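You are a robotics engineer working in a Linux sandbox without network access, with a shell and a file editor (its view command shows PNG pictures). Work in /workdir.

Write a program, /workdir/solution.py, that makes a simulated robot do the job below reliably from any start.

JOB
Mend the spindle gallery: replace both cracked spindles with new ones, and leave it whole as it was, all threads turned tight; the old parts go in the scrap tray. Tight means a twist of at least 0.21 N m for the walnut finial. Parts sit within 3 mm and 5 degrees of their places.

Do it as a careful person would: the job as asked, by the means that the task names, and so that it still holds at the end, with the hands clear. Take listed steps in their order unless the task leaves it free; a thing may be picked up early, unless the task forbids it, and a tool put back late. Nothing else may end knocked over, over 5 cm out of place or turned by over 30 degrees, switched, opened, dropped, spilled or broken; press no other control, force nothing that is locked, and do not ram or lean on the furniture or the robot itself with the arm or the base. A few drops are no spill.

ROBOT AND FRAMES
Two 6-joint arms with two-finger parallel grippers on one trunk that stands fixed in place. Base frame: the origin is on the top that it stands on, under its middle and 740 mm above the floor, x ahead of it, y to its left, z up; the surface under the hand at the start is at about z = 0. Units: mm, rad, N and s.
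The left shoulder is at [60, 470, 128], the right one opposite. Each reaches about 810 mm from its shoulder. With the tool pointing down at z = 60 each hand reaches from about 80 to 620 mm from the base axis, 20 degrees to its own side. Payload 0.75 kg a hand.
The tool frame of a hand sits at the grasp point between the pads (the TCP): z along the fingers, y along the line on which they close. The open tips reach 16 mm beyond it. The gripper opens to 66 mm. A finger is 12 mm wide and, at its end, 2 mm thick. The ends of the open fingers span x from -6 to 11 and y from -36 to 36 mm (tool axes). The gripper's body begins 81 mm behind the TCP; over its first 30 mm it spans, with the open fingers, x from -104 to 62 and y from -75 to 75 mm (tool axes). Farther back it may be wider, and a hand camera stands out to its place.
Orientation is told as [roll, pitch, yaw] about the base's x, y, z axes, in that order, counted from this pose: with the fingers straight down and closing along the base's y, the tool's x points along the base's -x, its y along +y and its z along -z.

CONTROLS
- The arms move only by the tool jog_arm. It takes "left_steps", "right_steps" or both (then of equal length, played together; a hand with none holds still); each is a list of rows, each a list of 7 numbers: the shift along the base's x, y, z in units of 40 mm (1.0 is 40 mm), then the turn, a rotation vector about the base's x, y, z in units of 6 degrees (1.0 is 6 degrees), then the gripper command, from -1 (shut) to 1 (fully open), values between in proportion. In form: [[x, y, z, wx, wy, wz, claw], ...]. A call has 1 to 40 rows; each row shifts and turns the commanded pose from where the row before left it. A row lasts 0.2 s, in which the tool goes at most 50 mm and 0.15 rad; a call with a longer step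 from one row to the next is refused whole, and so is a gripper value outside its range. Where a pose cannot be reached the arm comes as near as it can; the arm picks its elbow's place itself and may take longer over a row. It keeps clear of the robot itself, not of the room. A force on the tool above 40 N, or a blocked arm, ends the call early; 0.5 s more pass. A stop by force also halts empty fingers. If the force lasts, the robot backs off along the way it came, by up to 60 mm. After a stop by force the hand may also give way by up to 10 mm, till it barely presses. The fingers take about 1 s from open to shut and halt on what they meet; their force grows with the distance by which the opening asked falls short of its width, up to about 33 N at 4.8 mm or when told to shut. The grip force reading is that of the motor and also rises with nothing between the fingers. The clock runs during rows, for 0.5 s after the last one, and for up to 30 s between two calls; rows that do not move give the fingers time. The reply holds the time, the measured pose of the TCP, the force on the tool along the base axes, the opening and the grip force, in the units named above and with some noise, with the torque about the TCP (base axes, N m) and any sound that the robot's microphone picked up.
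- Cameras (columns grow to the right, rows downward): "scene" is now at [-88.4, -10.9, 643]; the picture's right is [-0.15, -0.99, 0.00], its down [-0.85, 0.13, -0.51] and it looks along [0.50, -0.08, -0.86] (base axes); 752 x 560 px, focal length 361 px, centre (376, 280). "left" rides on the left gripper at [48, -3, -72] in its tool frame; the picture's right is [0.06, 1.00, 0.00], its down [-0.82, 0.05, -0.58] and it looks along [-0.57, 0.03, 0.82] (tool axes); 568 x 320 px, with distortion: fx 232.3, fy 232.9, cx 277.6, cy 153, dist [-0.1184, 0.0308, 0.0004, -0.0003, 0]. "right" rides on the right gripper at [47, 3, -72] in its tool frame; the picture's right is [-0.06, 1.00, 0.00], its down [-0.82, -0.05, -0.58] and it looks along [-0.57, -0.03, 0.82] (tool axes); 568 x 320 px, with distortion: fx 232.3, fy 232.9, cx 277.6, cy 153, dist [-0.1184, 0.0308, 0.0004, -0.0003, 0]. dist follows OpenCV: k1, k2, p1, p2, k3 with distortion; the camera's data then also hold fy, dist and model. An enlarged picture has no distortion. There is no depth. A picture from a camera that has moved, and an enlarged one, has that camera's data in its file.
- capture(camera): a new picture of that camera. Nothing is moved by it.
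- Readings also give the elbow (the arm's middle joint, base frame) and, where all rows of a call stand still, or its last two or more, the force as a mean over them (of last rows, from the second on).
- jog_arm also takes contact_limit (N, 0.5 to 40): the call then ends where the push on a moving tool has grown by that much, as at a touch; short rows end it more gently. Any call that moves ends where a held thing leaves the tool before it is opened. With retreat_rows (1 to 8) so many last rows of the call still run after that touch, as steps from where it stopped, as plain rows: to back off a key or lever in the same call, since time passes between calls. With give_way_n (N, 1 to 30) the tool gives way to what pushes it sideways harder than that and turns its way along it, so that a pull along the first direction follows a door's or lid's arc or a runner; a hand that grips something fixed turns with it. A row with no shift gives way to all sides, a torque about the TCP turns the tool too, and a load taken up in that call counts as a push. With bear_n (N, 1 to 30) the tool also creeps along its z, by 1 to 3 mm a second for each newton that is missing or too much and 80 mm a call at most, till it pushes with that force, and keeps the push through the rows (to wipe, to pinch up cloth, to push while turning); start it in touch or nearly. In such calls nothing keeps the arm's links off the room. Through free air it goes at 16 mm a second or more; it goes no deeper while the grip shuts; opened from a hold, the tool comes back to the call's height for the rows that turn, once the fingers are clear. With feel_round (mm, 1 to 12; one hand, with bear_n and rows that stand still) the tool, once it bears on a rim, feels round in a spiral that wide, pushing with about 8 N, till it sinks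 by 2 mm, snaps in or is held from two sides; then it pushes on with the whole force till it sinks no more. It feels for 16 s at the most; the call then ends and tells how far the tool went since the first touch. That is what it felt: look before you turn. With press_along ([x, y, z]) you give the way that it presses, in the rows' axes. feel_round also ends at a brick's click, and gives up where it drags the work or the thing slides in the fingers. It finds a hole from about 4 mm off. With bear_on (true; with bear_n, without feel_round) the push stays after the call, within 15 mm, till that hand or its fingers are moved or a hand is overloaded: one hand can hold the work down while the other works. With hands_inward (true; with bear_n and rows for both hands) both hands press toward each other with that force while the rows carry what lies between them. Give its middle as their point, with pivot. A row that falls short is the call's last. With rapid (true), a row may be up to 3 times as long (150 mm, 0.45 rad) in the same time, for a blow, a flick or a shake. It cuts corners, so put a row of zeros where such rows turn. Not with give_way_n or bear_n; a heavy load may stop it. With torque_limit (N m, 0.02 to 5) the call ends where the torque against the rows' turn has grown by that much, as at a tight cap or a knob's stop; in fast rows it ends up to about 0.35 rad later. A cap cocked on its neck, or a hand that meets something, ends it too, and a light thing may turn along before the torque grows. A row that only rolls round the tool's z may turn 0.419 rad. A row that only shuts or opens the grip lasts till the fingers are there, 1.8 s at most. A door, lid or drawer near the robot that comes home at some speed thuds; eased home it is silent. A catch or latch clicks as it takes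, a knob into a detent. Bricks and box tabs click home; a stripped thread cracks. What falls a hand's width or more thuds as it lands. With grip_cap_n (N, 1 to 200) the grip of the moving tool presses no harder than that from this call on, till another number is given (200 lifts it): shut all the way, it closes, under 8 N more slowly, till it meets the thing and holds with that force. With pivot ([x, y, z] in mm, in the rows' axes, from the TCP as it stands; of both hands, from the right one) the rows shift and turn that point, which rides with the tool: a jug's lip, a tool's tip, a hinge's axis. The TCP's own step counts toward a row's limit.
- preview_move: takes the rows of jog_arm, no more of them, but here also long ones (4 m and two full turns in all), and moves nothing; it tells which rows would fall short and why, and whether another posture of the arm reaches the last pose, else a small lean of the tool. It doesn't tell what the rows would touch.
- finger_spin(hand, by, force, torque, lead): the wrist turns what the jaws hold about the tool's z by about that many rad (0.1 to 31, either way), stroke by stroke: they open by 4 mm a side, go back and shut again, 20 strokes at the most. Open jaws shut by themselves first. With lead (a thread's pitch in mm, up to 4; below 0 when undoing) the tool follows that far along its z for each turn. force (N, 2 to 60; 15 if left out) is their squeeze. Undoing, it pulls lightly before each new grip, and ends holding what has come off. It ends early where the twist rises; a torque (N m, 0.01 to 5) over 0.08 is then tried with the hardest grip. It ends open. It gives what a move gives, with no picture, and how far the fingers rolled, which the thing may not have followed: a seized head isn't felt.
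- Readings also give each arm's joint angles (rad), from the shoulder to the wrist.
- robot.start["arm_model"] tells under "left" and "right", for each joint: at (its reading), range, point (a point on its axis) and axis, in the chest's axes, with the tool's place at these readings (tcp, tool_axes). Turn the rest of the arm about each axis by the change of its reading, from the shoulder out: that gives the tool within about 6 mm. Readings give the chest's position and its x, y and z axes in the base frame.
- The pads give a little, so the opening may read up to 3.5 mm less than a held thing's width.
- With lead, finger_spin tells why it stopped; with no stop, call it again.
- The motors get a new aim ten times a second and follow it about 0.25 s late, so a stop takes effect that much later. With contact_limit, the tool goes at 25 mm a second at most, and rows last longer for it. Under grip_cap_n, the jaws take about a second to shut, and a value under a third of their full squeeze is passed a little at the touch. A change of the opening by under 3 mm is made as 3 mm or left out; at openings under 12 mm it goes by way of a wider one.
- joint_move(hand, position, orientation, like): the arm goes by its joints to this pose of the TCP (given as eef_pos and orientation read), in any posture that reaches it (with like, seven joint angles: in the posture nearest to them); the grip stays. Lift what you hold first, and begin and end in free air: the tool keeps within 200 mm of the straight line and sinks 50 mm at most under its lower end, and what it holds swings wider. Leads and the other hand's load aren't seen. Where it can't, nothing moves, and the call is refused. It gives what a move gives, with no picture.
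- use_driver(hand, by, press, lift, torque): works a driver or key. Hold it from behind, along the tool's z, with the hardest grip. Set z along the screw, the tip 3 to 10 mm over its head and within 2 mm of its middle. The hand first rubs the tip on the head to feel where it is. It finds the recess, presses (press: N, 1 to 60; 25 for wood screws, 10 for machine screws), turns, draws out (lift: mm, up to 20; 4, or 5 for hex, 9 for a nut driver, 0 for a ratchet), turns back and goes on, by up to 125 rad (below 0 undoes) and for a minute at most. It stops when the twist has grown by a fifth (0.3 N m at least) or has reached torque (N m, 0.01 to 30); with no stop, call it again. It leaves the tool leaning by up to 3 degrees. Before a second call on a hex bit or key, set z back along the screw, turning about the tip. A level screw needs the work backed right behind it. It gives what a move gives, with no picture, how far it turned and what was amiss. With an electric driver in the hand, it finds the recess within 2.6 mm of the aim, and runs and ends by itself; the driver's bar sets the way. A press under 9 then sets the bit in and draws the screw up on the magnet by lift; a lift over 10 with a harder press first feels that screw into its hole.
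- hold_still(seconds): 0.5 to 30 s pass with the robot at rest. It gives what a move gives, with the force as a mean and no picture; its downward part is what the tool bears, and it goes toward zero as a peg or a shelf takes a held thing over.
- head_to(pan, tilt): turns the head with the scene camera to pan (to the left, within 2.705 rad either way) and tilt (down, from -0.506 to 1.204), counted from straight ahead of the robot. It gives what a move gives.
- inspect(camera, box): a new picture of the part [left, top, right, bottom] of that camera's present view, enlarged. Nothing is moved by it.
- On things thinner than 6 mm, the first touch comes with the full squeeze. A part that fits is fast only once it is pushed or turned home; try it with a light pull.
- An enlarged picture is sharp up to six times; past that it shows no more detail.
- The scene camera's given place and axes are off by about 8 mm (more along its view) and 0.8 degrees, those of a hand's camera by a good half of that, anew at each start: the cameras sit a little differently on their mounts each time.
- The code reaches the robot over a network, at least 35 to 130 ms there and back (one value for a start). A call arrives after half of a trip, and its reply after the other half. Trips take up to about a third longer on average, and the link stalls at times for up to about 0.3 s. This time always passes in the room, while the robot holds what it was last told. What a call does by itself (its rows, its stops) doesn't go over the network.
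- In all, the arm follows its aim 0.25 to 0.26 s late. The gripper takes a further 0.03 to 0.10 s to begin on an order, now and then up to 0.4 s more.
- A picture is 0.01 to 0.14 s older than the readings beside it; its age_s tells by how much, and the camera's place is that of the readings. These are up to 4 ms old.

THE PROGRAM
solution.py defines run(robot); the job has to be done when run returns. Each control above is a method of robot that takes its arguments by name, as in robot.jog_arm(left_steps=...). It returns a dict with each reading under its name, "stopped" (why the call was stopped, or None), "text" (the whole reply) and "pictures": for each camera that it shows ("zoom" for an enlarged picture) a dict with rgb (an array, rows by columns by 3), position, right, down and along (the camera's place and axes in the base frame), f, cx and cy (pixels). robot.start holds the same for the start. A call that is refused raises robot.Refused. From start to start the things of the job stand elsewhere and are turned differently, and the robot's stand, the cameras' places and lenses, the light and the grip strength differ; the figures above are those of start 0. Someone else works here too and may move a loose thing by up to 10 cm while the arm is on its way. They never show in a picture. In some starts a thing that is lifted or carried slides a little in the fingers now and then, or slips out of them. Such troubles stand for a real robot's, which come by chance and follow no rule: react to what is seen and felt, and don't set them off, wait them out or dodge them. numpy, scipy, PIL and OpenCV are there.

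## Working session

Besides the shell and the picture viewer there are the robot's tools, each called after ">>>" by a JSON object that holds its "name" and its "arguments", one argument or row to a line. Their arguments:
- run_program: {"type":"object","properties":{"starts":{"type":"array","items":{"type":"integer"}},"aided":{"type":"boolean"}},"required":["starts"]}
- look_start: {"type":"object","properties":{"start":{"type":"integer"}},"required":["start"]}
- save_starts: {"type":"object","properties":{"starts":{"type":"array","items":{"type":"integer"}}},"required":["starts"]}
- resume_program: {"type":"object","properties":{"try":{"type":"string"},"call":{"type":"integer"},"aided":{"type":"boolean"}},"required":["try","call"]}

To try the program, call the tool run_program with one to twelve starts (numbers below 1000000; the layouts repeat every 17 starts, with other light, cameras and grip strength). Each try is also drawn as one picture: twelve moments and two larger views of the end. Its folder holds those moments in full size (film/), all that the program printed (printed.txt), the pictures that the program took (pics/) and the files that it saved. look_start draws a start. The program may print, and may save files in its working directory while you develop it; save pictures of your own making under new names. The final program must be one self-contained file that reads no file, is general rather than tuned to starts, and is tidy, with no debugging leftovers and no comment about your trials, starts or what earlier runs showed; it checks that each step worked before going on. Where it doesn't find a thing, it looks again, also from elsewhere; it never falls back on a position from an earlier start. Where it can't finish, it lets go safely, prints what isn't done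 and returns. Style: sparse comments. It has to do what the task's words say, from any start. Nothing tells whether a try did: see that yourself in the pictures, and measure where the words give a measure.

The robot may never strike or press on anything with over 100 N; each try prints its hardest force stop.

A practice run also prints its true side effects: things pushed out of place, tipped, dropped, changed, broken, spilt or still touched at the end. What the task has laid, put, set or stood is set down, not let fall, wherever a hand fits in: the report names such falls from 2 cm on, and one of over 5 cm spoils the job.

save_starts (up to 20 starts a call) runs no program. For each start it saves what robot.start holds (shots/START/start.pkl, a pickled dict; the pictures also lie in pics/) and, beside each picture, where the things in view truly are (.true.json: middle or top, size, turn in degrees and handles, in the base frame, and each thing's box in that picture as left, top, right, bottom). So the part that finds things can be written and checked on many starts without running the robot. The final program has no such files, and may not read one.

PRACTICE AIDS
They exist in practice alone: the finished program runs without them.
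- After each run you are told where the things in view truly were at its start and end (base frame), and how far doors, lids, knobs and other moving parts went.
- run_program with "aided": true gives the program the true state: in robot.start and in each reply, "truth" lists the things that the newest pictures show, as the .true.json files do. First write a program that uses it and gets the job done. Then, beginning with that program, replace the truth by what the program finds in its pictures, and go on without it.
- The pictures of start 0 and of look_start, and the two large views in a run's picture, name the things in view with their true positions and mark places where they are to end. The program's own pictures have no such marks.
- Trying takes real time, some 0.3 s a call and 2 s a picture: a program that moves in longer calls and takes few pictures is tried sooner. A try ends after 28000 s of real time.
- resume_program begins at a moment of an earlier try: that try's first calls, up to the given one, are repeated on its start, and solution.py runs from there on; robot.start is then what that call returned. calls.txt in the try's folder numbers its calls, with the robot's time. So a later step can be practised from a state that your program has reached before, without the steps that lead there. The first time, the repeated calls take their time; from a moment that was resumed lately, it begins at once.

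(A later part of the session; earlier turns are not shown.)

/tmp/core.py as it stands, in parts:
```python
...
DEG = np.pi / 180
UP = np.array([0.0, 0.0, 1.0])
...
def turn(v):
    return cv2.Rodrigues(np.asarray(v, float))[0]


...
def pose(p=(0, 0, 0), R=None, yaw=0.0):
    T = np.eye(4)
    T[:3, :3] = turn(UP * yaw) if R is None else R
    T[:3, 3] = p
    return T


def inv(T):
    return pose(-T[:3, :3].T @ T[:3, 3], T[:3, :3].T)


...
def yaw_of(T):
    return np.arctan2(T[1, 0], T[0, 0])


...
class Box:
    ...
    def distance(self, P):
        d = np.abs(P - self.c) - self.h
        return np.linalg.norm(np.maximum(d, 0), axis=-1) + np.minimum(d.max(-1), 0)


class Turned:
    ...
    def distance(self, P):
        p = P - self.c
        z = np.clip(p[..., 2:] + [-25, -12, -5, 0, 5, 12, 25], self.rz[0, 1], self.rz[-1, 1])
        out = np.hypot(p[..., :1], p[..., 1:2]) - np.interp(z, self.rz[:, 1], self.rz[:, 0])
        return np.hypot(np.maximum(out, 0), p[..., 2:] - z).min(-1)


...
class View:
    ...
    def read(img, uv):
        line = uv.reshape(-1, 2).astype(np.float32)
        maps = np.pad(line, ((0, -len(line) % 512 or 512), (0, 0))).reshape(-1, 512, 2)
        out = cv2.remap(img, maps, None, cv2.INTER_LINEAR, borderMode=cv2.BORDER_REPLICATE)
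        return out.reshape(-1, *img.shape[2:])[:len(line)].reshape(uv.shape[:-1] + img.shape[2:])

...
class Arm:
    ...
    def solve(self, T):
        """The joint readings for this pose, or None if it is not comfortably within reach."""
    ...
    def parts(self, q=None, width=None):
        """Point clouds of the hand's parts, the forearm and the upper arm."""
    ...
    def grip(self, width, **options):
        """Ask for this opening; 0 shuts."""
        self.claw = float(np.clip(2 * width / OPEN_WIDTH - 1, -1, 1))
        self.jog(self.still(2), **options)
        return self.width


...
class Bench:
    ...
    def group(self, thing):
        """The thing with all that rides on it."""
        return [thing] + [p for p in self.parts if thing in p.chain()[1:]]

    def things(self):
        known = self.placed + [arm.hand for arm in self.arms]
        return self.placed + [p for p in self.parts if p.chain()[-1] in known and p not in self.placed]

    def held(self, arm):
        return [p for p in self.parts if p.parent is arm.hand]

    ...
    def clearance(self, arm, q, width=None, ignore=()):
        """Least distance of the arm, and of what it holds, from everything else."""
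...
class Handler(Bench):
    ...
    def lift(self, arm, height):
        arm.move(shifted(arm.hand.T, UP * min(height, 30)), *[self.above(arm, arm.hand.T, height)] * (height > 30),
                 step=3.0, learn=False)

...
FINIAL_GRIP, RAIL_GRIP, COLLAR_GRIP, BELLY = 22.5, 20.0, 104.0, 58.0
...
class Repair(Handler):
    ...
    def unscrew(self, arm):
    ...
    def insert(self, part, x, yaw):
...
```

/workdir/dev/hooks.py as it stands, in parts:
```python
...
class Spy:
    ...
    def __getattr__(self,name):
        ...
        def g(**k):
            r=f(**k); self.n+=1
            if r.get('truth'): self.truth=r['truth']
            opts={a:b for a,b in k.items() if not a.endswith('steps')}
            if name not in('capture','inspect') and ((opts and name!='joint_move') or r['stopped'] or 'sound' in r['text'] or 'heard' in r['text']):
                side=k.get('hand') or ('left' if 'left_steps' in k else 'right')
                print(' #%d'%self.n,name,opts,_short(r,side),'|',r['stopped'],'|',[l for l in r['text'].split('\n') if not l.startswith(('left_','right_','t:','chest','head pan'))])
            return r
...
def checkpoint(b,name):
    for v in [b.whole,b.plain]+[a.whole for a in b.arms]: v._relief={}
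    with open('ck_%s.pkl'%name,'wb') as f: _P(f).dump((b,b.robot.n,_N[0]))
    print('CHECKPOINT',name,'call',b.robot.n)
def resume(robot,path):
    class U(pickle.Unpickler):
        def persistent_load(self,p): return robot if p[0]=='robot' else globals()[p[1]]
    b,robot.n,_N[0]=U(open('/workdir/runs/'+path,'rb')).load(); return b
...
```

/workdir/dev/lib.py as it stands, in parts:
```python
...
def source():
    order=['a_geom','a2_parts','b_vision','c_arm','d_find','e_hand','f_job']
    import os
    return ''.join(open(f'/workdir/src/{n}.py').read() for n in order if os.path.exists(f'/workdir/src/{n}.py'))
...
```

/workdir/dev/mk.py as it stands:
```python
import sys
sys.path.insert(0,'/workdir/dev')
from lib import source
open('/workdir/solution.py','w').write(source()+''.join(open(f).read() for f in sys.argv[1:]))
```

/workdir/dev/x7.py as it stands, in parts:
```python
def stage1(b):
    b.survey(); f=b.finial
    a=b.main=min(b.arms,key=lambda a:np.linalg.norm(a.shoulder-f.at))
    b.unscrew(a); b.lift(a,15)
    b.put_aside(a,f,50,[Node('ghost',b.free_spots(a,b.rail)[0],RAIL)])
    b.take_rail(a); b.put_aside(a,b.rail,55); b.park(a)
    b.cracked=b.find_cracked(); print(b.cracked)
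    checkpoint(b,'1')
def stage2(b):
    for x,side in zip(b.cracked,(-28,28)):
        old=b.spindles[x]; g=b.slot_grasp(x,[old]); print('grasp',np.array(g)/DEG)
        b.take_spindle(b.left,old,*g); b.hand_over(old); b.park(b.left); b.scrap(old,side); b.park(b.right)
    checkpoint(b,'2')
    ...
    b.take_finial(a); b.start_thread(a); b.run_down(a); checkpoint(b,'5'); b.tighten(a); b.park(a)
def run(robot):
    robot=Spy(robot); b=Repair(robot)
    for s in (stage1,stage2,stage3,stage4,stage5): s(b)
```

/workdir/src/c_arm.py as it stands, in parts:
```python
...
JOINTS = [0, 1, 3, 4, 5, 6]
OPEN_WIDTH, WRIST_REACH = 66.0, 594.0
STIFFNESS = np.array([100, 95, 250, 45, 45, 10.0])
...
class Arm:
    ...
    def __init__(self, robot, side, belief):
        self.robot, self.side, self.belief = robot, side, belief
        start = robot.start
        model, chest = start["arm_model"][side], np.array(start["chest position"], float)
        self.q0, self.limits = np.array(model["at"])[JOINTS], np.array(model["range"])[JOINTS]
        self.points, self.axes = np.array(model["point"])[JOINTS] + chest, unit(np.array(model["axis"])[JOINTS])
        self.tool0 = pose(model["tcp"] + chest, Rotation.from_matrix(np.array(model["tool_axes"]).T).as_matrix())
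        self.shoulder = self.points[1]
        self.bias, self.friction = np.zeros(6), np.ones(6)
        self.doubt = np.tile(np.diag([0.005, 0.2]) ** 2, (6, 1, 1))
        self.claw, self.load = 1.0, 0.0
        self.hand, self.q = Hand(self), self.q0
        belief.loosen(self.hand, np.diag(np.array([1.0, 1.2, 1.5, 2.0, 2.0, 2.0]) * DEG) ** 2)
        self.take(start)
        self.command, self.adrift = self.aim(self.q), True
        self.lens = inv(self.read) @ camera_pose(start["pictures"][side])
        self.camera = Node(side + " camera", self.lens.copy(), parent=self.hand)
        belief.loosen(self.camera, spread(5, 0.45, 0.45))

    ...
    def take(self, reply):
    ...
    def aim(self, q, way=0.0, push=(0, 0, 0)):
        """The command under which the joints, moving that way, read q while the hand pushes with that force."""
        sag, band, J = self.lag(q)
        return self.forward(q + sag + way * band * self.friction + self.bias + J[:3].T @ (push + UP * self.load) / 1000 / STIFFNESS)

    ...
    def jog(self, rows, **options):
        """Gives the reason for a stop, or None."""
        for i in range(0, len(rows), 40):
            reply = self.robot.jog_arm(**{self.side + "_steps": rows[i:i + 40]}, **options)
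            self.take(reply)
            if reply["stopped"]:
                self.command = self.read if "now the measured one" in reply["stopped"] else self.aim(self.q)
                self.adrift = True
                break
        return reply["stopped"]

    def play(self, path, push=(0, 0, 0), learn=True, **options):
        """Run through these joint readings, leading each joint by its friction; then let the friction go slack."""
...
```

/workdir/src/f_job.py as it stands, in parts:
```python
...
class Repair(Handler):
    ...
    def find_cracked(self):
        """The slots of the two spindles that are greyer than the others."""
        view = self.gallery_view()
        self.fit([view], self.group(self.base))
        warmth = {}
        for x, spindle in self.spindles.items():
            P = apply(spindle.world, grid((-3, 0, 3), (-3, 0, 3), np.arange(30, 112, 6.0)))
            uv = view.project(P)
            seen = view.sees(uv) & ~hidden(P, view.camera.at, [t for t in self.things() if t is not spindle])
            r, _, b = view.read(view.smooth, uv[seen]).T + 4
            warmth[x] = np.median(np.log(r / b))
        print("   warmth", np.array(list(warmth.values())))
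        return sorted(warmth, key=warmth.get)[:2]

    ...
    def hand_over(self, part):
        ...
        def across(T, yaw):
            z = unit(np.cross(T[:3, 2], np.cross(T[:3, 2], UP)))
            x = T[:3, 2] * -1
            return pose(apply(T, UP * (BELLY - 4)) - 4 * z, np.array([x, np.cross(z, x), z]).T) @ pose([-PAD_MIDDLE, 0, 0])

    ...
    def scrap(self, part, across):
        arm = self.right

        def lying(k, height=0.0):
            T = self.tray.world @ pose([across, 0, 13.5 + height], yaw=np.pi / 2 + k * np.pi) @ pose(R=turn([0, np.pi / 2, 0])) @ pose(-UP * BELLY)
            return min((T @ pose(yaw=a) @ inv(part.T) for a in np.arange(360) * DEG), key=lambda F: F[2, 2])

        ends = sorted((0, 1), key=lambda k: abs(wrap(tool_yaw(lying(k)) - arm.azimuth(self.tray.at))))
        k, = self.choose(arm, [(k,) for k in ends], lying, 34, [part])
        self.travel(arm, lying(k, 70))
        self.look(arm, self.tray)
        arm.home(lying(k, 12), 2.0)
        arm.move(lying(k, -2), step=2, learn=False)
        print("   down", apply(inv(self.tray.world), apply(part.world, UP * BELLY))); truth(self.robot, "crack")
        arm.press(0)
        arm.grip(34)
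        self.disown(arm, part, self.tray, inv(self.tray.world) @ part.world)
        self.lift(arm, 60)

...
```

>>> {"name": "run_program", "arguments": {
  "starts": [0]
}}

```text
start 0: the program ran to its end; ended at 33 s after 184 calls; force stops 0; side effects: none; picture: runs/030_start0/film.png
truly, at the start (base frame, mm): oak rail base middle [258.0, -34.0, 77.0], turned -51.0 degrees; oak spindle middle [178.0, 64.0, 78.0], turned -51.0 degrees; oak spindle middle [205.0, 232.0, 70.0], turned -90.0 degrees; oak spindle middle [231.0, -1.0, 78.0], turned -51.0 degrees; oak spindle middle [205.0, 182.0, 70.0], turned -90.0 degrees; oak spindle middle [311.0, -99.0, 78.0], turned -51.0 degrees; oak spindle middle [337.0, -131.0, 78.0], turned -51.0 degrees; oak handrail middle [258.0, -34.0, 135.0], turned -51.0 degrees; walnut finial middle [258.0, -34.0, 161.0], turned -51.0 degrees; cracked spindle middle [205.0, 31.0, 78.0], turned -51.0 degrees; cracked spindle middle [284.0, -66.0, 78.0], turned -51.0 degrees; scrap tray top [319.0, -339.0, 4.0], turned -102.0 degrees; spindle holder middle [274.0, 207.0, 11.0], turned -90.0 degrees; leaflet middle [571.0, 58.0, 133.0], turned -106.0 degrees; scrap tray middle [319.0, -339.0, 15.0], turned -102.0 degrees
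truly, at the end (base frame, mm): oak rail base middle [258.0, -34.0, 77.0], turned -51.0 degrees; oak spindle middle [178.0, 64.0, 78.0], turned -51.0 degrees; oak spindle middle [205.0, 232.0, 70.0], turned -90.0 degrees; oak spindle middle [231.0, -1.0, 78.0], turned -51.0 degrees; oak spindle middle [205.0, 182.0, 70.0], turned -90.0 degrees; oak spindle middle [311.0, -99.0, 78.0], turned -51.0 degrees; oak spindle middle [337.0, -131.0, 78.0], turned -51.0 degrees; oak handrail middle [258.0, -34.0, 135.0], turned -51.0 degrees; walnut finial middle [258.0, -34.0, 161.0], turned -51.0 degrees; cracked spindle middle [205.0, 31.0, 78.0], turned -51.0 degrees; cracked spindle middle [284.0, -66.0, 78.0], turned -51.0 degrees; scrap tray top [319.0, -339.0, 4.0], turned -102.0 degrees; scrap tray middle [319.0, -339.0, 15.0], turned -102.0 degrees; walnut brace middle [333.0, 575.0, 18.0], turned -90.0 degrees; walnut brace middle [295.0, 575.0, 18.0], turned -90.0 degrees; walnut brace middle [371.0, 575.0, 18.0], turned -90.0 degrees
yaw -1.6
 350   r280  r280  b140  b130  b120  b100   b90   b80   b70  r110
 280   r280  b150  b140  b130  b120  b100   b90   b80   b70   b60
 200   b160  b150  b140  b130  b120  b100   b90   b80   b70   b60
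 130   b160  b150  b140  b130  b120  b100   b90   b80   b70  b140
  70   b160  b150  b140  b130  b120  b100   b90  b110  b200  b210
  20   b160  b150  b140  b130  b120  b100   b90  b170  b220  b220
yaw 0
 350   r280  r280  b140  b130  b120  b100   b90   b80   b70  r110
 280   r280  b150  b140  b130  b120  b100   b90   b80   b70   b60
 200   b160  b150  b140  b130  b120  b100   b90   b80   b70   b60
 130   b160  b150  b140  b130  b120  b100   b90   b80  b110  b120
  70   b160  b150  b140  b130  b120  b100   b90  b160  b180  b180
  20   b160  b150  b140  b130  b120  b100   b90  b180  b190  b190
yaw 1.6
 350   r280  r280  b140  b130  b120  b100   b90   b80   b70  r110
 280   r280  b150  b140  b130  b120  b100   b90   b80   b70   b60
 200   b160  b150  b140  b130  b120  b100   b90   b80   b70   b60
 130   b160  b150  b140  b130  b120  b100   b90   b80  b100  b140
  70   b160  b150  b140  b130  b120  b100   b90  b120  b200  b210
  20   b160  b150  b140  b130  b120  b100   b90  b180  b220  b220
right hand would fall short: row 17, 18, 19, 20, 21, 22, 23, 24, 25, 26, 27, 28, 29, 30, 31, 32 (row 17: the arm would meet the robot's body; short by 6.0 mm and 0.0 rad; no clear posture reaches the last pose from here)
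right hand would fall short: row 20, 21, 22, 23, 24, 25, 26, 27, 28, 29, 30, 31, 32 (row 20: the arm would meet the robot's body; short by 12.0 mm and 0.0 rad; no clear posture reaches the last pose from here)
```

```bash
cd /workdir && python3 - <<'E'
s=open('/workdir/src/c_arm.py').read()
s=s.replace("""        self.points, self.axes = np""","""        self.limits[0, 1] = min(self.limits[0, 1], INWARD_LIMIT)
        self.points, self.axes = np""")
s=s.replace("OPEN_WIDTH, WRIST_REACH = 66.0, 594.0","OPEN_WIDTH, WRIST_REACH, INWARD_LIMIT = 66.0, 594.0, 1.33")
s=s.replace("""            self.take(reply)
            if reply["stopped"]:
                self.command = self.read if "now the measured one" in reply["stopped"] else self.aim(self.q)
                self.adrift = True
                break
        return reply["stopped"]
""","""            self.take(reply)
            stopped = reply["stopped"] or ("out of reach" if "out of reach" in reply["text"] else None)
            if stopped:
                self.command = self.read if "now the measured one" in stopped else self.aim(self.q)
                self.adrift = True
                break
        return stopped
""")
open('/workdir/src/c_arm.py','w').write(s)
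s=open('/workdir/dev/hooks.py').read()
s=s.replace("or 'sound' in r['text']","or 'out of reach' in r['text'] or 'sound' in r['text']").replace("('left_','right_','t:','chest','head pan')","('left_','right_','t:','chest','head pan','left joints','right joints')")
open('/workdir/dev/hooks.py','w').write(s)
s=open('/workdir/dev/x7.py').read()
s=s.replace("b.unscrew(a); b.lift(a,15)\n","b.unscrew(a); checkpoint(b,'0')\ndef stage1b(b):\n    a=b.main; f=b.finial; b.lift(a,15)\n").replace("(stage1,stage2","(stage1,stage1b,stage2")
open('/workdir/dev/x7.py','w').write(s)
E
python3 dev/mk.py dev/hooks.py dev/x7.py
```

```text
(no output)
```

>>> {"name": "run_program", "arguments": {
  "starts": [0],
  "aided": true
}}

```text
start 0: the program crashed; ended at 280 s after 111 calls; force stops 0; side effects: none; picture: runs/031_start0/film.png
truly, at the start (base frame, mm): oak rail base middle [258.0, -34.0, 77.0], turned -51.0 degrees; oak spindle middle [178.0, 64.0, 78.0], turned -51.0 degrees; oak spindle middle [205.0, 232.0, 70.0], turned -90.0 degrees; oak spindle middle [231.0, -1.0, 78.0], turned -51.0 degrees; oak spindle middle [205.0, 182.0, 70.0], turned -90.0 degrees; oak spindle middle [311.0, -99.0, 78.0], turned -51.0 degrees; oak spindle middle [337.0, -131.0, 78.0], turned -51.0 degrees; oak handrail middle [258.0, -34.0, 135.0], turned -51.0 degrees; walnut finial middle [258.0, -34.0, 161.0], turned -51.0 degrees; cracked spindle middle [205.0, 31.0, 78.0], turned -51.0 degrees; cracked spindle middle [284.0, -66.0, 78.0], turned -51.0 degrees; scrap tray top [319.0, -339.0, 4.0], turned -102.0 degrees; spindle holder middle [274.0, 207.0, 11.0], turned -90.0 degrees; leaflet middle [571.0, 58.0, 133.0], turned -106.0 degrees; scrap tray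 middle [319.0, -339.0, 15.0], turned -102.0 degrees
truly, at the end (base frame, mm): oak rail base middle [254.0, -39.0, 77.0], turned -50.0 degrees; oak spindle middle [174.0, 59.0, 78.0], turned -50.0 degrees; oak spindle middle [205.0, 232.0, 70.0], turned -90.0 degrees; oak spindle middle [227.0, -6.0, 78.0], turned -50.0 degrees; oak spindle middle [205.0, 182.0, 70.0], turned -90.0 degrees; oak spindle middle [307.0, -103.0, 78.0], turned -50.0 degrees; oak spindle middle [334.0, -136.0, 78.0], turned -50.0 degrees; oak handrail middle [515.0, -345.0, 9.0], turned -80.0 degrees; walnut finial middle [151.0, -229.0, 17.0], turned 146.0 degrees; cracked spindle middle [200.0, 26.0, 78.0], turned -50.0 degrees; cracked spindle middle [281.0, -71.0, 78.0], turned -50.0 degrees; scrap tray top [319.0, -339.0, 4.0], turned -102.0 degrees; scrap tray middle [319.0, -339.0, 15.0], turned -102.0 degrees; walnut brace middle [333.0, 575.0, 18.0], turned -90.0 degrees; walnut brace middle [295.0, 575.0, 18.0], turned -90.0 degrees; walnut brace middle [371.0, 575.0, 18.0], turned -90.0 degrees
ht 5.46 [253.62 -39.11  -0.  ] -49.92339995777466 [ 0.39 -0.16 -0.07] -2.691757150728997
  fit 22 ['right'] finial 82/0.84 gallery 46/0.85 handrai 112/0.89 spindle 13/0.72 z 0.4
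   miss [-0.24 -0.66  0.12] [-0.24 -0.66  0.12]
 #77 jog_arm {'torque_limit': 0.2} [249.1 -33.7 174.5] F[-2.8 -4.8  0.3] M[ 0.31  0.   -0.02] w31.8 g33 t176 | None | []
stroke height 6.52 [253.51 -39.38  -0.  ] -49.84776977520088 [ 0.31  0.   -0.02] -2.6896688066546486
  fit 23 ['right'] finial 39/0.70 gallery 101/0.77 handrai 281/0.94 spindle 173/0.84 z 1.4
  fit 24 ['right'] finial 55/1.00 gallery 94/0.76 handrai 284/0.93 spindle 138/0.83 z 1.5
   pull 7.419612480143343 14.662138471858043 7.754445436009206 [252.31 -40.41  -0.05]
CHECKPOINT 0 call 81
   spot [ 150. -230.    0.] 90.0
  fit 25 ['right'] finial 54/0.98 z 0.2
   down [ 149.57 -228.85   -0.38]
  fit 26 ['right'] finial 72/1.00 z 0.5
  fit 27 ['right'] gallery 38/0.84 handrai 131/0.96 spindle 0/0.00 z 1.1
  fit 28 ['right'] gallery 21/0.72 handrai 228/0.98 spindle 0/0.00 z 0.4
   miss [-0.46  0.27  0.27] [-0.46  0.27  0.27]
   spot [ 510. -350.    0.] -80.00000000000001
  fit 29 ['right'] handrai 216/1.00 z 0.2
   down [ 511.32 -350.03    0.09]
  fit 30 ['right'] handrai 162/0.99 z 0.4
  fit 31 ['scenez'] gallery 325/0.86 spindle 862/0.96 z 0.4
  return _methods._mean(a, axis=axis, dtype=dtype,
  ret = ret.dtype.type(ret / rcount)
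   warmth [ nan  nan  nan  nan 1.05 0.99]
[126.0, -126.0]
CHECKPOINT 1 call 111
Traceback (most recent call last):
  File "solution.py", line 1645, in run
    for s in (stage1,stage1b,stage2,stage3,stage4,stage5): s(b)
                                                           ~^^^
  File "solution.py", line 1626, in stage2
    old=b.spindles[x]; g=b.slot_grasp(x,[old]); print('grasp',np.array(g)/DEG)
                                                              ~~~~~~~~~~~^~~~
TypeError: unsupported operand type(s) for /: 'NoneType' and 'float'
```

View /workdir/runs/031_start0/film.png

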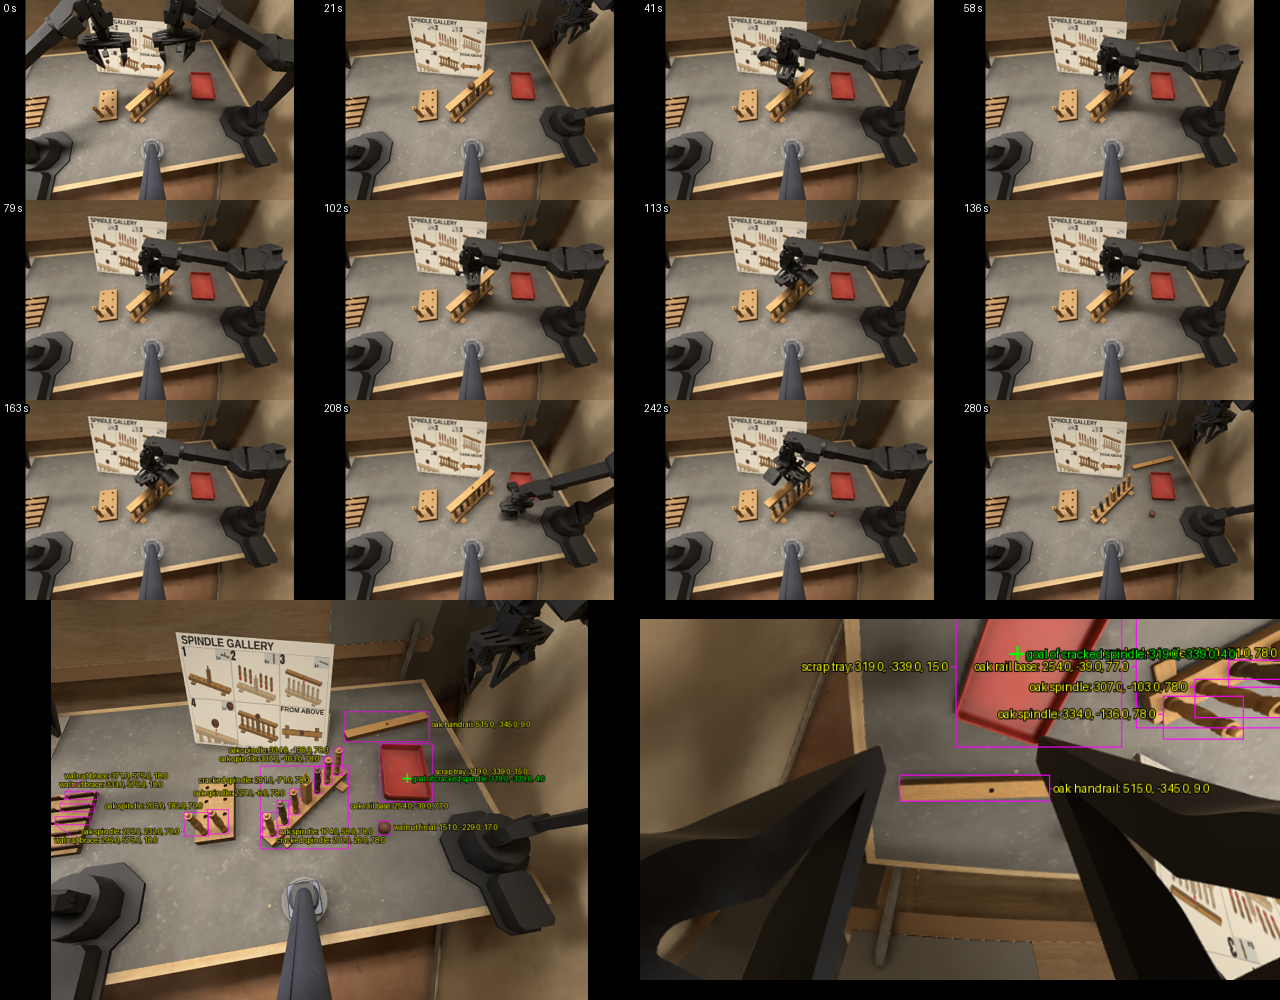

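View /workdir/runs/031_start0/fit031_0.jpg

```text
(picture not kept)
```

```bash
cd /workdir && python3 - <<'E'
s=open('/workdir/src/f_job.py').read()
s=s.replace("[t for t in self.things() if t is not spindle]","[t for t in self.group(self.base) if t is not spindle]")
open('/workdir/src/f_job.py','w').write(s)
s=open('/workdir/dev/x7.py').read()
s=s[:s.index('def run(robot)')]
open('/workdir/dev/stages.py','w').write(s)
E
cat > dev/x8.py <<'E'

def run(robot):
    robot=Spy(robot); b=resume(robot,'031_start0/ck_1.pkl'); b.cracked=b.find_cracked(); print(b.cracked)
    for s in (stage2,stage3,stage4,stage5): s(b)
E
python3 dev/mk.py dev/hooks.py dev/stages.py dev/x8.py
```

```text
(no output)
```

>>> {"name": "resume_program", "arguments": {
  "try": "031_start0",
  "call": 111,
  "aided": true
}}

```text
start 0: the program crashed; ended at 352 s after 27 calls; force stops 0; side effects: cracked spindle is still touched; picture: runs/032_start0/film.png
truly, at the start (base frame, mm): oak rail base middle [258.0, -34.0, 77.0], turned -51.0 degrees; oak spindle middle [178.0, 64.0, 78.0], turned -51.0 degrees; oak spindle middle [205.0, 232.0, 70.0], turned -90.0 degrees; oak spindle middle [231.0, -1.0, 78.0], turned -51.0 degrees; oak spindle middle [205.0, 182.0, 70.0], turned -90.0 degrees; oak spindle middle [311.0, -99.0, 78.0], turned -51.0 degrees; oak spindle middle [337.0, -131.0, 78.0], turned -51.0 degrees; oak handrail middle [258.0, -34.0, 135.0], turned -51.0 degrees; walnut finial middle [258.0, -34.0, 161.0], turned -51.0 degrees; cracked spindle middle [205.0, 31.0, 78.0], turned -51.0 degrees; cracked spindle middle [284.0, -66.0, 78.0], turned -51.0 degrees; scrap tray top [319.0, -339.0, 4.0], turned -102.0 degrees; spindle holder middle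 [274.0, 207.0, 11.0], turned -90.0 degrees; leaflet middle [571.0, 58.0, 133.0], turned -106.0 degrees; scrap tray middle [319.0, -339.0, 15.0], turned -102.0 degrees
truly, at the end (base frame, mm): oak rail base middle [254.0, -39.0, 77.0], turned -50.0 degrees; oak spindle middle [174.0, 59.0, 78.0], turned -50.0 degrees; oak spindle middle [205.0, 232.0, 70.0], turned -90.0 degrees; oak spindle middle [227.0, -6.0, 78.0], turned -50.0 degrees; oak spindle middle [205.0, 182.0, 70.0], turned -90.0 degrees; oak spindle middle [307.0, -103.0, 78.0], turned -50.0 degrees; oak spindle middle [334.0, -136.0, 78.0], turned -50.0 degrees; oak handrail middle [515.0, -345.0, 9.0], turned -80.0 degrees; walnut finial middle [151.0, -229.0, 17.0], turned 146.0 degrees; cracked spindle middle [200.0, 26.0, 78.0], turned -50.0 degrees; cracked spindle middle [253.0, -38.0, 241.0], turned -79.0 degrees; scrap tray top [319.0, -339.0, 4.0], turned -102.0 degrees; walnut brace middle [333.0, 575.0, 18.0], turned -90.0 degrees; walnut brace middle [295.0, 575.0, 18.0], turned -90.0 degrees; walnut brace middle [371.0, 575.0, 18.0], turned -90.0 degrees; walnut brace middle [257.0, 575.0, 18.0], turned -90.0 degrees
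  fit 32 ['scenez'] gallery 326/0.87 spindle 859/0.96 z 0.4
   warmth [0.98 0.66 1.07 0.62 1.   0.97]
[42.0, -84.0]
grasp [-57.89  30.  ]
  fit 33 ['left '] gallery 49/0.98 spindle 163/0.84 z 1.1
  fit 34 ['left '] gallery 103/0.74 spindle 97/0.85 z 0.6
   miss [ 0.16 -0.05  1.95] [-0.02  0.66 -0.35]
   meet ((250, -40, 240), -1.5707963267948966, 0.7853981633974483)
  fit 35 ['right'] spindle 62/0.97 z 0.7
  fit 36 ['right'] spindle 80/1.00 z 0.4
  fit 37 ['right'] spindle 97/0.98 z 0.8
   miss [ 1.09 -0.44 -1.  ] [ 1.09 -0.44 -1.  ]
  fit 38 ['right'] spindle 73/0.91 z 2.0
Traceback (most recent call last):
  File "solution.py", line 1646, in run
    for s in (stage2,stage3,stage4,stage5): s(b)
                                            ~^^^
  File "solution.py", line 1627, in stage2
    b.take_spindle(b.left,old,*g); b.hand_over(old); b.park(b.left); b.scrap(old,side); b.park(b.right)
                                                                     ~~~~~~~^^^^^^^^^^
  File "solution.py", line 1520, in scrap
    k, = self.choose(arm, [(k,) for k in ends], lying, 34, [part])
    ^^
TypeError: cannot unpack non-iterable NoneType object
```

View /workdir/runs/032_start0/film.png

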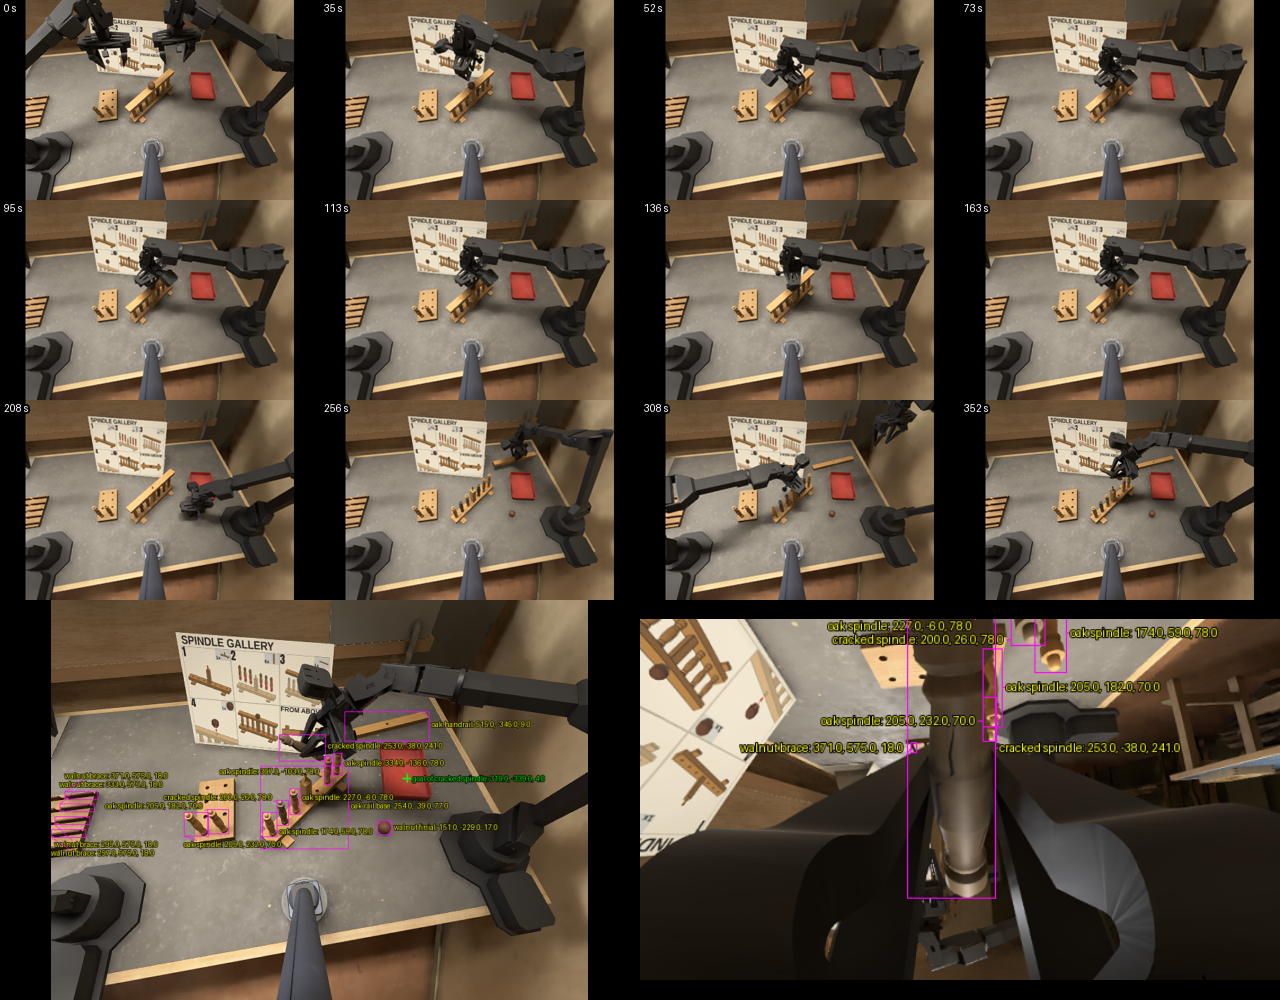

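```bash
cd /workdir && cat dev/lib.py dev/mk.py && cat >> dev/hooks.py <<'E'
def staged(b,*stages):
    try:
        for s in stages: s(b)
    except Exception:
        checkpoint(b,'crash'); raise
E
cat > dev/x8.py <<'E'

def run(robot):
    robot=Spy(robot); b=resume(robot,'031_start0/ck_1.pkl'); b.cracked=b.find_cracked(); print(b.cracked)
    staged(b,stage2,stage3,stage4,stage5)
E
cat > dev/off.py <<'E'
"""offline: from off import *; b=load('032_start0/ck_crash.pkl')"""
import sys; sys.path.insert(0,'/workdir/dev')
from lib import source
exec(source()+open('/workdir/dev/hooks.py').read())
class Dummy: n=0
def load(p): return resume(Dummy(),p)
E
python3 dev/mk.py dev/hooks.py dev/stages.py dev/x8.py
```

```text
import sys,glob,json,pickle,time
import numpy as np
from PIL import Image
np.set_printoptions(precision=2,suppress=True,linewidth=200)
def source():
    order=['a_geom','a2_parts','b_vision','c_arm','d_find','e_hand','f_job']
    import os
    return ''.join(open(f'/workdir/src/{n}.py').read() for n in order if os.path.exists(f'/workdir/src/{n}.py'))
open('/tmp/core.py','w').write(source()); sys.path.insert(0,'/tmp')
from core import *
def loadpic(f):
    p=json.load(open(f.replace('.png','.json'))); p['rgb']=np.array(Image.open(f).convert('RGB')); return p
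def draw(view,things,blockers=(),scale=2,gain=1.0,spacing=4,hits=True):
    im=np.clip(255*(view.rgb/255.)**(1/gain),0,255).astype(np.uint8)
    im=cv2.resize(im,None,fx=scale,fy=scale,interpolation=cv2.INTER_CUBIC)
    o=Outline(view,things,blockers,spacing); uv=view.project(o.placed(o.P)); r,c=o.search(uv,1.0)
    for p,a,b in zip(uv,r,c):
        cv2.circle(im,tuple((((p+.5)*scale-.5)*16).round().astype(int)),int(10*max(1,scale/1.5)),(0,255,0) if abs(a)<1.2 and b>.25 else (0,120,255),-1,cv2.LINE_AA,4)
    return im
def sheet(ims,out,cols=2):
    h=max(i.shape[0] for i in ims);w=max(i.shape[1] for i in ims);rows=(len(ims)+cols-1)//cols
    W=np.zeros((h*rows,w*cols,3),np.uint8)
    for k,i in enumerate(ims): W[k//cols*h:k//cols*h+i.shape[0],k%cols*w:k%cols*w+i.shape[1]]=i
    Image.fromarray(W).save(out)
import sys
sys.path.insert(0,'/workdir/dev')
from lib import source
open('/workdir/solution.py','w').write(source()+''.join(open(f).read() for f in sys.argv[1:]))
```

>>> {"name": "resume_program", "arguments": {
  "try": "031_start0",
  "call": 111,
  "aided": true
}}

```text
start 0: the program crashed; ended at 345 s after 23 calls; force stops 0; side effects: cracked spindle is still touched; picture: runs/033_start0/film.png
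truly, at the start (base frame, mm): oak rail base middle [258.0, -34.0, 77.0], turned -51.0 degrees; oak spindle middle [178.0, 64.0, 78.0], turned -51.0 degrees; oak spindle middle [205.0, 232.0, 70.0], turned -90.0 degrees; oak spindle middle [231.0, -1.0, 78.0], turned -51.0 degrees; oak spindle middle [205.0, 182.0, 70.0], turned -90.0 degrees; oak spindle middle [311.0, -99.0, 78.0], turned -51.0 degrees; oak spindle middle [337.0, -131.0, 78.0], turned -51.0 degrees; oak handrail middle [258.0, -34.0, 135.0], turned -51.0 degrees; walnut finial middle [258.0, -34.0, 161.0], turned -51.0 degrees; cracked spindle middle [205.0, 31.0, 78.0], turned -51.0 degrees; cracked spindle middle [284.0, -66.0, 78.0], turned -51.0 degrees; scrap tray top [319.0, -339.0, 4.0], turned -102.0 degrees; spindle holder middle [274.0, 207.0, 11.0], turned -90.0 degrees; leaflet middle [571.0, 58.0, 133.0], turned -106.0 degrees; scrap tray middle [319.0, -339.0, 15.0], turned -102.0 degrees
truly, at the end (base frame, mm): oak rail base middle [254.0, -39.0, 77.0], turned -50.0 degrees; oak spindle middle [174.0, 59.0, 78.0], turned -50.0 degrees; oak spindle middle [205.0, 232.0, 70.0], turned -90.0 degrees; oak spindle middle [227.0, -6.0, 78.0], turned -50.0 degrees; oak spindle middle [205.0, 182.0, 70.0], turned -90.0 degrees; oak spindle middle [307.0, -103.0, 78.0], turned -50.0 degrees; oak spindle middle [334.0, -136.0, 78.0], turned -50.0 degrees; oak handrail middle [515.0, -345.0, 9.0], turned -80.0 degrees; walnut finial middle [151.0, -229.0, 17.0], turned 146.0 degrees; cracked spindle middle [200.0, 26.0, 78.0], turned -50.0 degrees; cracked spindle middle [253.0, -38.0, 239.0], turned -76.0 degrees; scrap tray top [319.0, -339.0, 4.0], turned -102.0 degrees; walnut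 brace middle [333.0, 575.0, 18.0], turned -90.0 degrees; walnut brace middle [295.0, 575.0, 18.0], turned -90.0 degrees; walnut brace middle [371.0, 575.0, 18.0], turned -90.0 degrees; walnut brace middle [257.0, 575.0, 18.0], turned -90.0 degrees
  fit 32 ['scenez'] gallery 325/0.86 spindle 858/0.96 z 0.4
   warmth [0.98 0.65 1.06 0.62 1.01 0.98]
[42.0, -84.0]
grasp [-57.89  30.  ]
  fit 33 ['left '] gallery 47/0.92 spindle 162/0.84 z 1.2
  fit 34 ['left '] gallery 101/0.72 spindle 92/0.84 z 0.9
   miss [ 0.04 -0.22  0.26] [ 0.04 -0.22  0.26]
   meet ((250, -40, 240), -1.5707963267948966, 0.7853981633974483)
  fit 35 ['right'] spindle 64/0.98 z 1.3
  fit 36 ['right'] spindle 81/0.98 z 0.8
  fit 37 ['right'] spindle 92/0.96 z 0.5
   miss [-0.76  0.46  0.27] [-0.76  0.46  0.27]
  fit 38 ['right'] spindle 51/0.65 z 1.1
CHECKPOINT crash call 134
Traceback (most recent call last):
  File "solution.py", line 1651, in run
    staged(b,stage2,stage3,stage4,stage5)
    ~~~~~~^^^^^^^^^^^^^^^^^^^^^^^^^^^^^^^
  File "solution.py", line 1615, in staged
    for s in stages: s(b)
                     ~^^^
  File "solution.py", line 1632, in stage2
    b.take_spindle(b.left,old,*g); b.hand_over(old); b.park(b.left); b.scrap(old,side); b.park(b.right)
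                                                                     ~~~~~~~^^^^^^^^^^
  File "solution.py", line 1520, in scrap
    k, = self.choose(arm, [(k,) for k in ends], lying, 34, [part])
    ^^
TypeError: cannot unpack non-iterable NoneType object
```

```bash
cd /workdir/dev && cat > /tmp/t.py <<'E'
import sys; sys.path.insert(0,'/workdir/dev')
from off import *
b=load('033_start0/ck_crash.pkl'); self=b; arm=b.right; part=b.held(arm)[0]; across=-28
print(part.T, b.tray.at, yaw_of(b.tray.T)/DEG, [t.name for t in b.placed])
def lying(k, height=0.0):
    T = self.tray.world @ pose([across, 0, 13.5 + height], yaw=np.pi / 2 + k * np.pi) @ pose(R=turn([0, np.pi / 2, 0])) @ pose(-UP * BELLY)
    return min((T @ pose(yaw=a) @ inv(part.T) for a in np.arange(360) * DEG), key=lambda F: F[2, 2])
for k in (0,1):
    T=lying(k); q=arm.solve(T); print(T,q)
    if q is not None:
        print(b.clearance(arm,q,34,[part]))
        for i,P in enumerate(arm.parts(q,34)): print(i,[(t.name,round(t.distance(P).min())) for t in b.placed if t.distance(P).min()<30])
E
python3 /tmp/t.py
```

```text
[[-0.02 -0.   -1.   55.2 ]
 [-0.13 -0.99  0.   -0.07]
 [-0.99  0.13  0.02  1.1 ]
 [ 0.    0.    0.    1.  ]] [ 319.53 -338.53   -0.  ] -100.5927215843354 ['stand', 'gallery', 'holder', 'scrap tray', 'leaflet', 'finial', 'handrail']
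[[  -0.98    0.19    0.02  321.88]
 [   0.19    0.98   -0.01 -310.54]
 [  -0.02   -0.     -1.     15.63]
 [   0.      0.      0.      1.  ]] [ 0.56  0.08  2.25 -0.01  0.76  0.77]
-0.36954478986853445
0 [('scrap tray', 0)]
1 []
2 [('scrap tray', 7)]
3 []
4 []
5 []
6 []
7 []
8 []
[[   0.98   -0.19   -0.02  327.46]
 [  -0.19   -0.98    0.01 -311.46]
 [  -0.02   -0.     -1.     15.63]
 [   0.      0.      0.      1.  ]] [ 0.53  0.1   2.22  0.03  0.79 -2.43]
-0.11448644294733867
0 []
1 [('scrap tray', 0)]
2 []
3 [('scrap tray', 7)]
4 []
5 []
6 []
7 []
8 [('stand', 29)]
```

```bash
cd /workdir && python3 - <<'E'
s=open('/workdir/src/f_job.py').read()
s=s.replace("UP * (BELLY - 4)) - 4 * z","UP * (BELLY - 4)) - 6 * z").replace("lying, 34, [part])","lying, 30, [part])").replace("arm.grip(34)","arm.grip(30)")
open('/workdir/src/f_job.py','w').write(s)
s=open('/workdir/dev/stages.py').read()
s=s.replace("(-28,28)","(-20,20)")
open('/workdir/dev/stages.py','w').write(s)
E
python3 dev/mk.py dev/hooks.py dev/stages.py dev/x8.py
```

```text
(no output)
```

>>> {"name": "resume_program", "arguments": {
  "try": "031_start0",
  "call": 111,
  "aided": true
}}

```text
start 0: the program crashed; ended at 880 s after 244 calls; force stops 0; side effects: none; picture: runs/034_start0/film.png
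truly, at the start (base frame, mm): oak rail base middle [258.0, -34.0, 77.0], turned -51.0 degrees; oak spindle middle [178.0, 64.0, 78.0], turned -51.0 degrees; oak spindle middle [205.0, 232.0, 70.0], turned -90.0 degrees; oak spindle middle [231.0, -1.0, 78.0], turned -51.0 degrees; oak spindle middle [205.0, 182.0, 70.0], turned -90.0 degrees; oak spindle middle [311.0, -99.0, 78.0], turned -51.0 degrees; oak spindle middle [337.0, -131.0, 78.0], turned -51.0 degrees; oak handrail middle [258.0, -34.0, 135.0], turned -51.0 degrees; walnut finial middle [258.0, -34.0, 161.0], turned -51.0 degrees; cracked spindle middle [205.0, 31.0, 78.0], turned -51.0 degrees; cracked spindle middle [284.0, -66.0, 78.0], turned -51.0 degrees; scrap tray top [319.0, -339.0, 4.0], turned -102.0 degrees; spindle holder middle [274.0, 207.0, 11.0], turned -90.0 degrees; leaflet middle [571.0, 58.0, 133.0], turned -106.0 degrees; scrap tray middle [319.0, -339.0, 15.0], turned -102.0 degrees
truly, at the end (base frame, mm): oak rail base middle [255.0, -39.0, 77.0], turned -51.0 degrees; oak spindle middle [175.0, 58.0, 78.0], turned -50.0 degrees; oak spindle middle [201.0, 26.0, 78.0], turned -107.0 degrees; oak spindle middle [228.0, -6.0, 78.0], turned -51.0 degrees; oak spindle middle [281.0, -71.0, 78.0], turned -86.0 degrees; oak spindle middle [308.0, -104.0, 78.0], turned -50.0 degrees; oak spindle middle [335.0, -136.0, 78.0], turned -51.0 degrees; oak handrail middle [311.0, 9.0, 16.0], turned 133.0 degrees; walnut finial middle [255.0, -39.0, 161.0], turned -58.0 degrees; cracked spindle middle [317.0, -363.0, 13.0], turned -101.0 degrees; cracked spindle middle [326.0, -318.0, 13.0], turned -101.0 degrees; scrap tray top [320.0, -338.0, 4.0], turned -102.0 degrees; spindle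 holder middle [273.0, 207.0, 11.0], turned -90.0 degrees; walnut brace middle [333.0, 575.0, 18.0], turned -90.0 degrees; walnut brace middle [295.0, 575.0, 18.0], turned -90.0 degrees; walnut brace middle [371.0, 575.0, 18.0], turned -90.0 degrees
] -50.63972812810086 [ 0.09 -0.06  0.09] 2.6953668160958504
    TRUE oak rail base [253.0, -38.0, 77.0] -51.0 0
    TRUE walnut finial [253.0, -38.0, 162.0] -116.0 0
  fit 81 ['right'] finial 36/0.37 gallery 123/0.89 handrai 46/0.17 spindle 175/0.83 z 0.4
   miss [ 0.68 -0.29 -0.1 ] [ 0.68 -0.29 -0.1 ]
 #344 jog_arm {'torque_limit': 0.15} [249.3 -32.4 170.3] F[1.1 4.2 2.9] M[-0.28  0.15 -0.14] w31.5 g33 t862 | stopped in row 23 (right hand): the torque grew by the amount asked; the commanded pose is now the measured one | ['stopped in row 23 (right hand): the torque grew by the amount asked; the commanded pose is now the measured one']
stroke height 4.19 [251.13 -39.67   0.  ] -50.615022261058 [-0.28  0.15 -0.14] 2.5155793449634176
    TRUE oak rail base [254.0, -38.0, 77.0] -52.0 0
    TRUE walnut finial [254.0, -38.0, 161.0] -59.0 0
CHECKPOINT 5 call 344
  fit 82 ['right'] finial 31/0.36 gallery 74/0.78 handrai 37/0.26 spindle 121/0.90 z 1.4
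   miss [-1.72 -3.68 12.95] [ 0.6  -0.3   5.03]
  fit 83 ['right'] finial 32/0.35 gallery 68/0.71 handrai 25/0.17 spindle 83/0.74 z 0.8
  fit 84 ['right'] finial 32/0.35 gallery 67/0.70 handrai 28/0.19 spindle 70/0.65 z 0.6
CHECKPOINT crash call 355
Traceback (most recent call last):
  File "solution.py", line 1651, in run
    staged(b,stage2,stage3,stage4,stage5)
    ~~~~~~^^^^^^^^^^^^^^^^^^^^^^^^^^^^^^^
  File "solution.py", line 1615, in staged
    for s in stages: s(b)
                     ~^^^
  File "solution.py", line 1647, in stage5
    b.take_finial(a); b.start_thread(a); b.run_down(a); checkpoint(b,'5'); b.tighten(a); b.park(a)
                                                                           ~~~~~~~~~^^^
  File "solution.py", line 1405, in tighten
    self.regrip(arm, 0.0, PAD_MIDDLE)
    ~~~~~~~~~~~^^^^^^^^^^^^^^^^^^^^^^
  File "solution.py", line 1311, in regrip
    self.settle(arm, self.finial, lambda: self.finial_grasp(arm, roll, offset), 0.8)
    ~~~~~~~~~~~^^^^^^^^^^^^^^^^^^^^^^^^^^^^^^^^^^^^^^^^^^^^^^^^^^^^^^^^^^^^^^^^^^^^^
  File "solution.py", line 1143, in settle
    self.find(arm, thing, zoom)
    ~~~~~~~~~^^^^^^^^^^^^^^^^^^
  File "solution.py", line 1115, in find
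    raise Trouble(f"the {thing.name} is not where it was")
<run_path>.Trouble: the finial is not where it was
```

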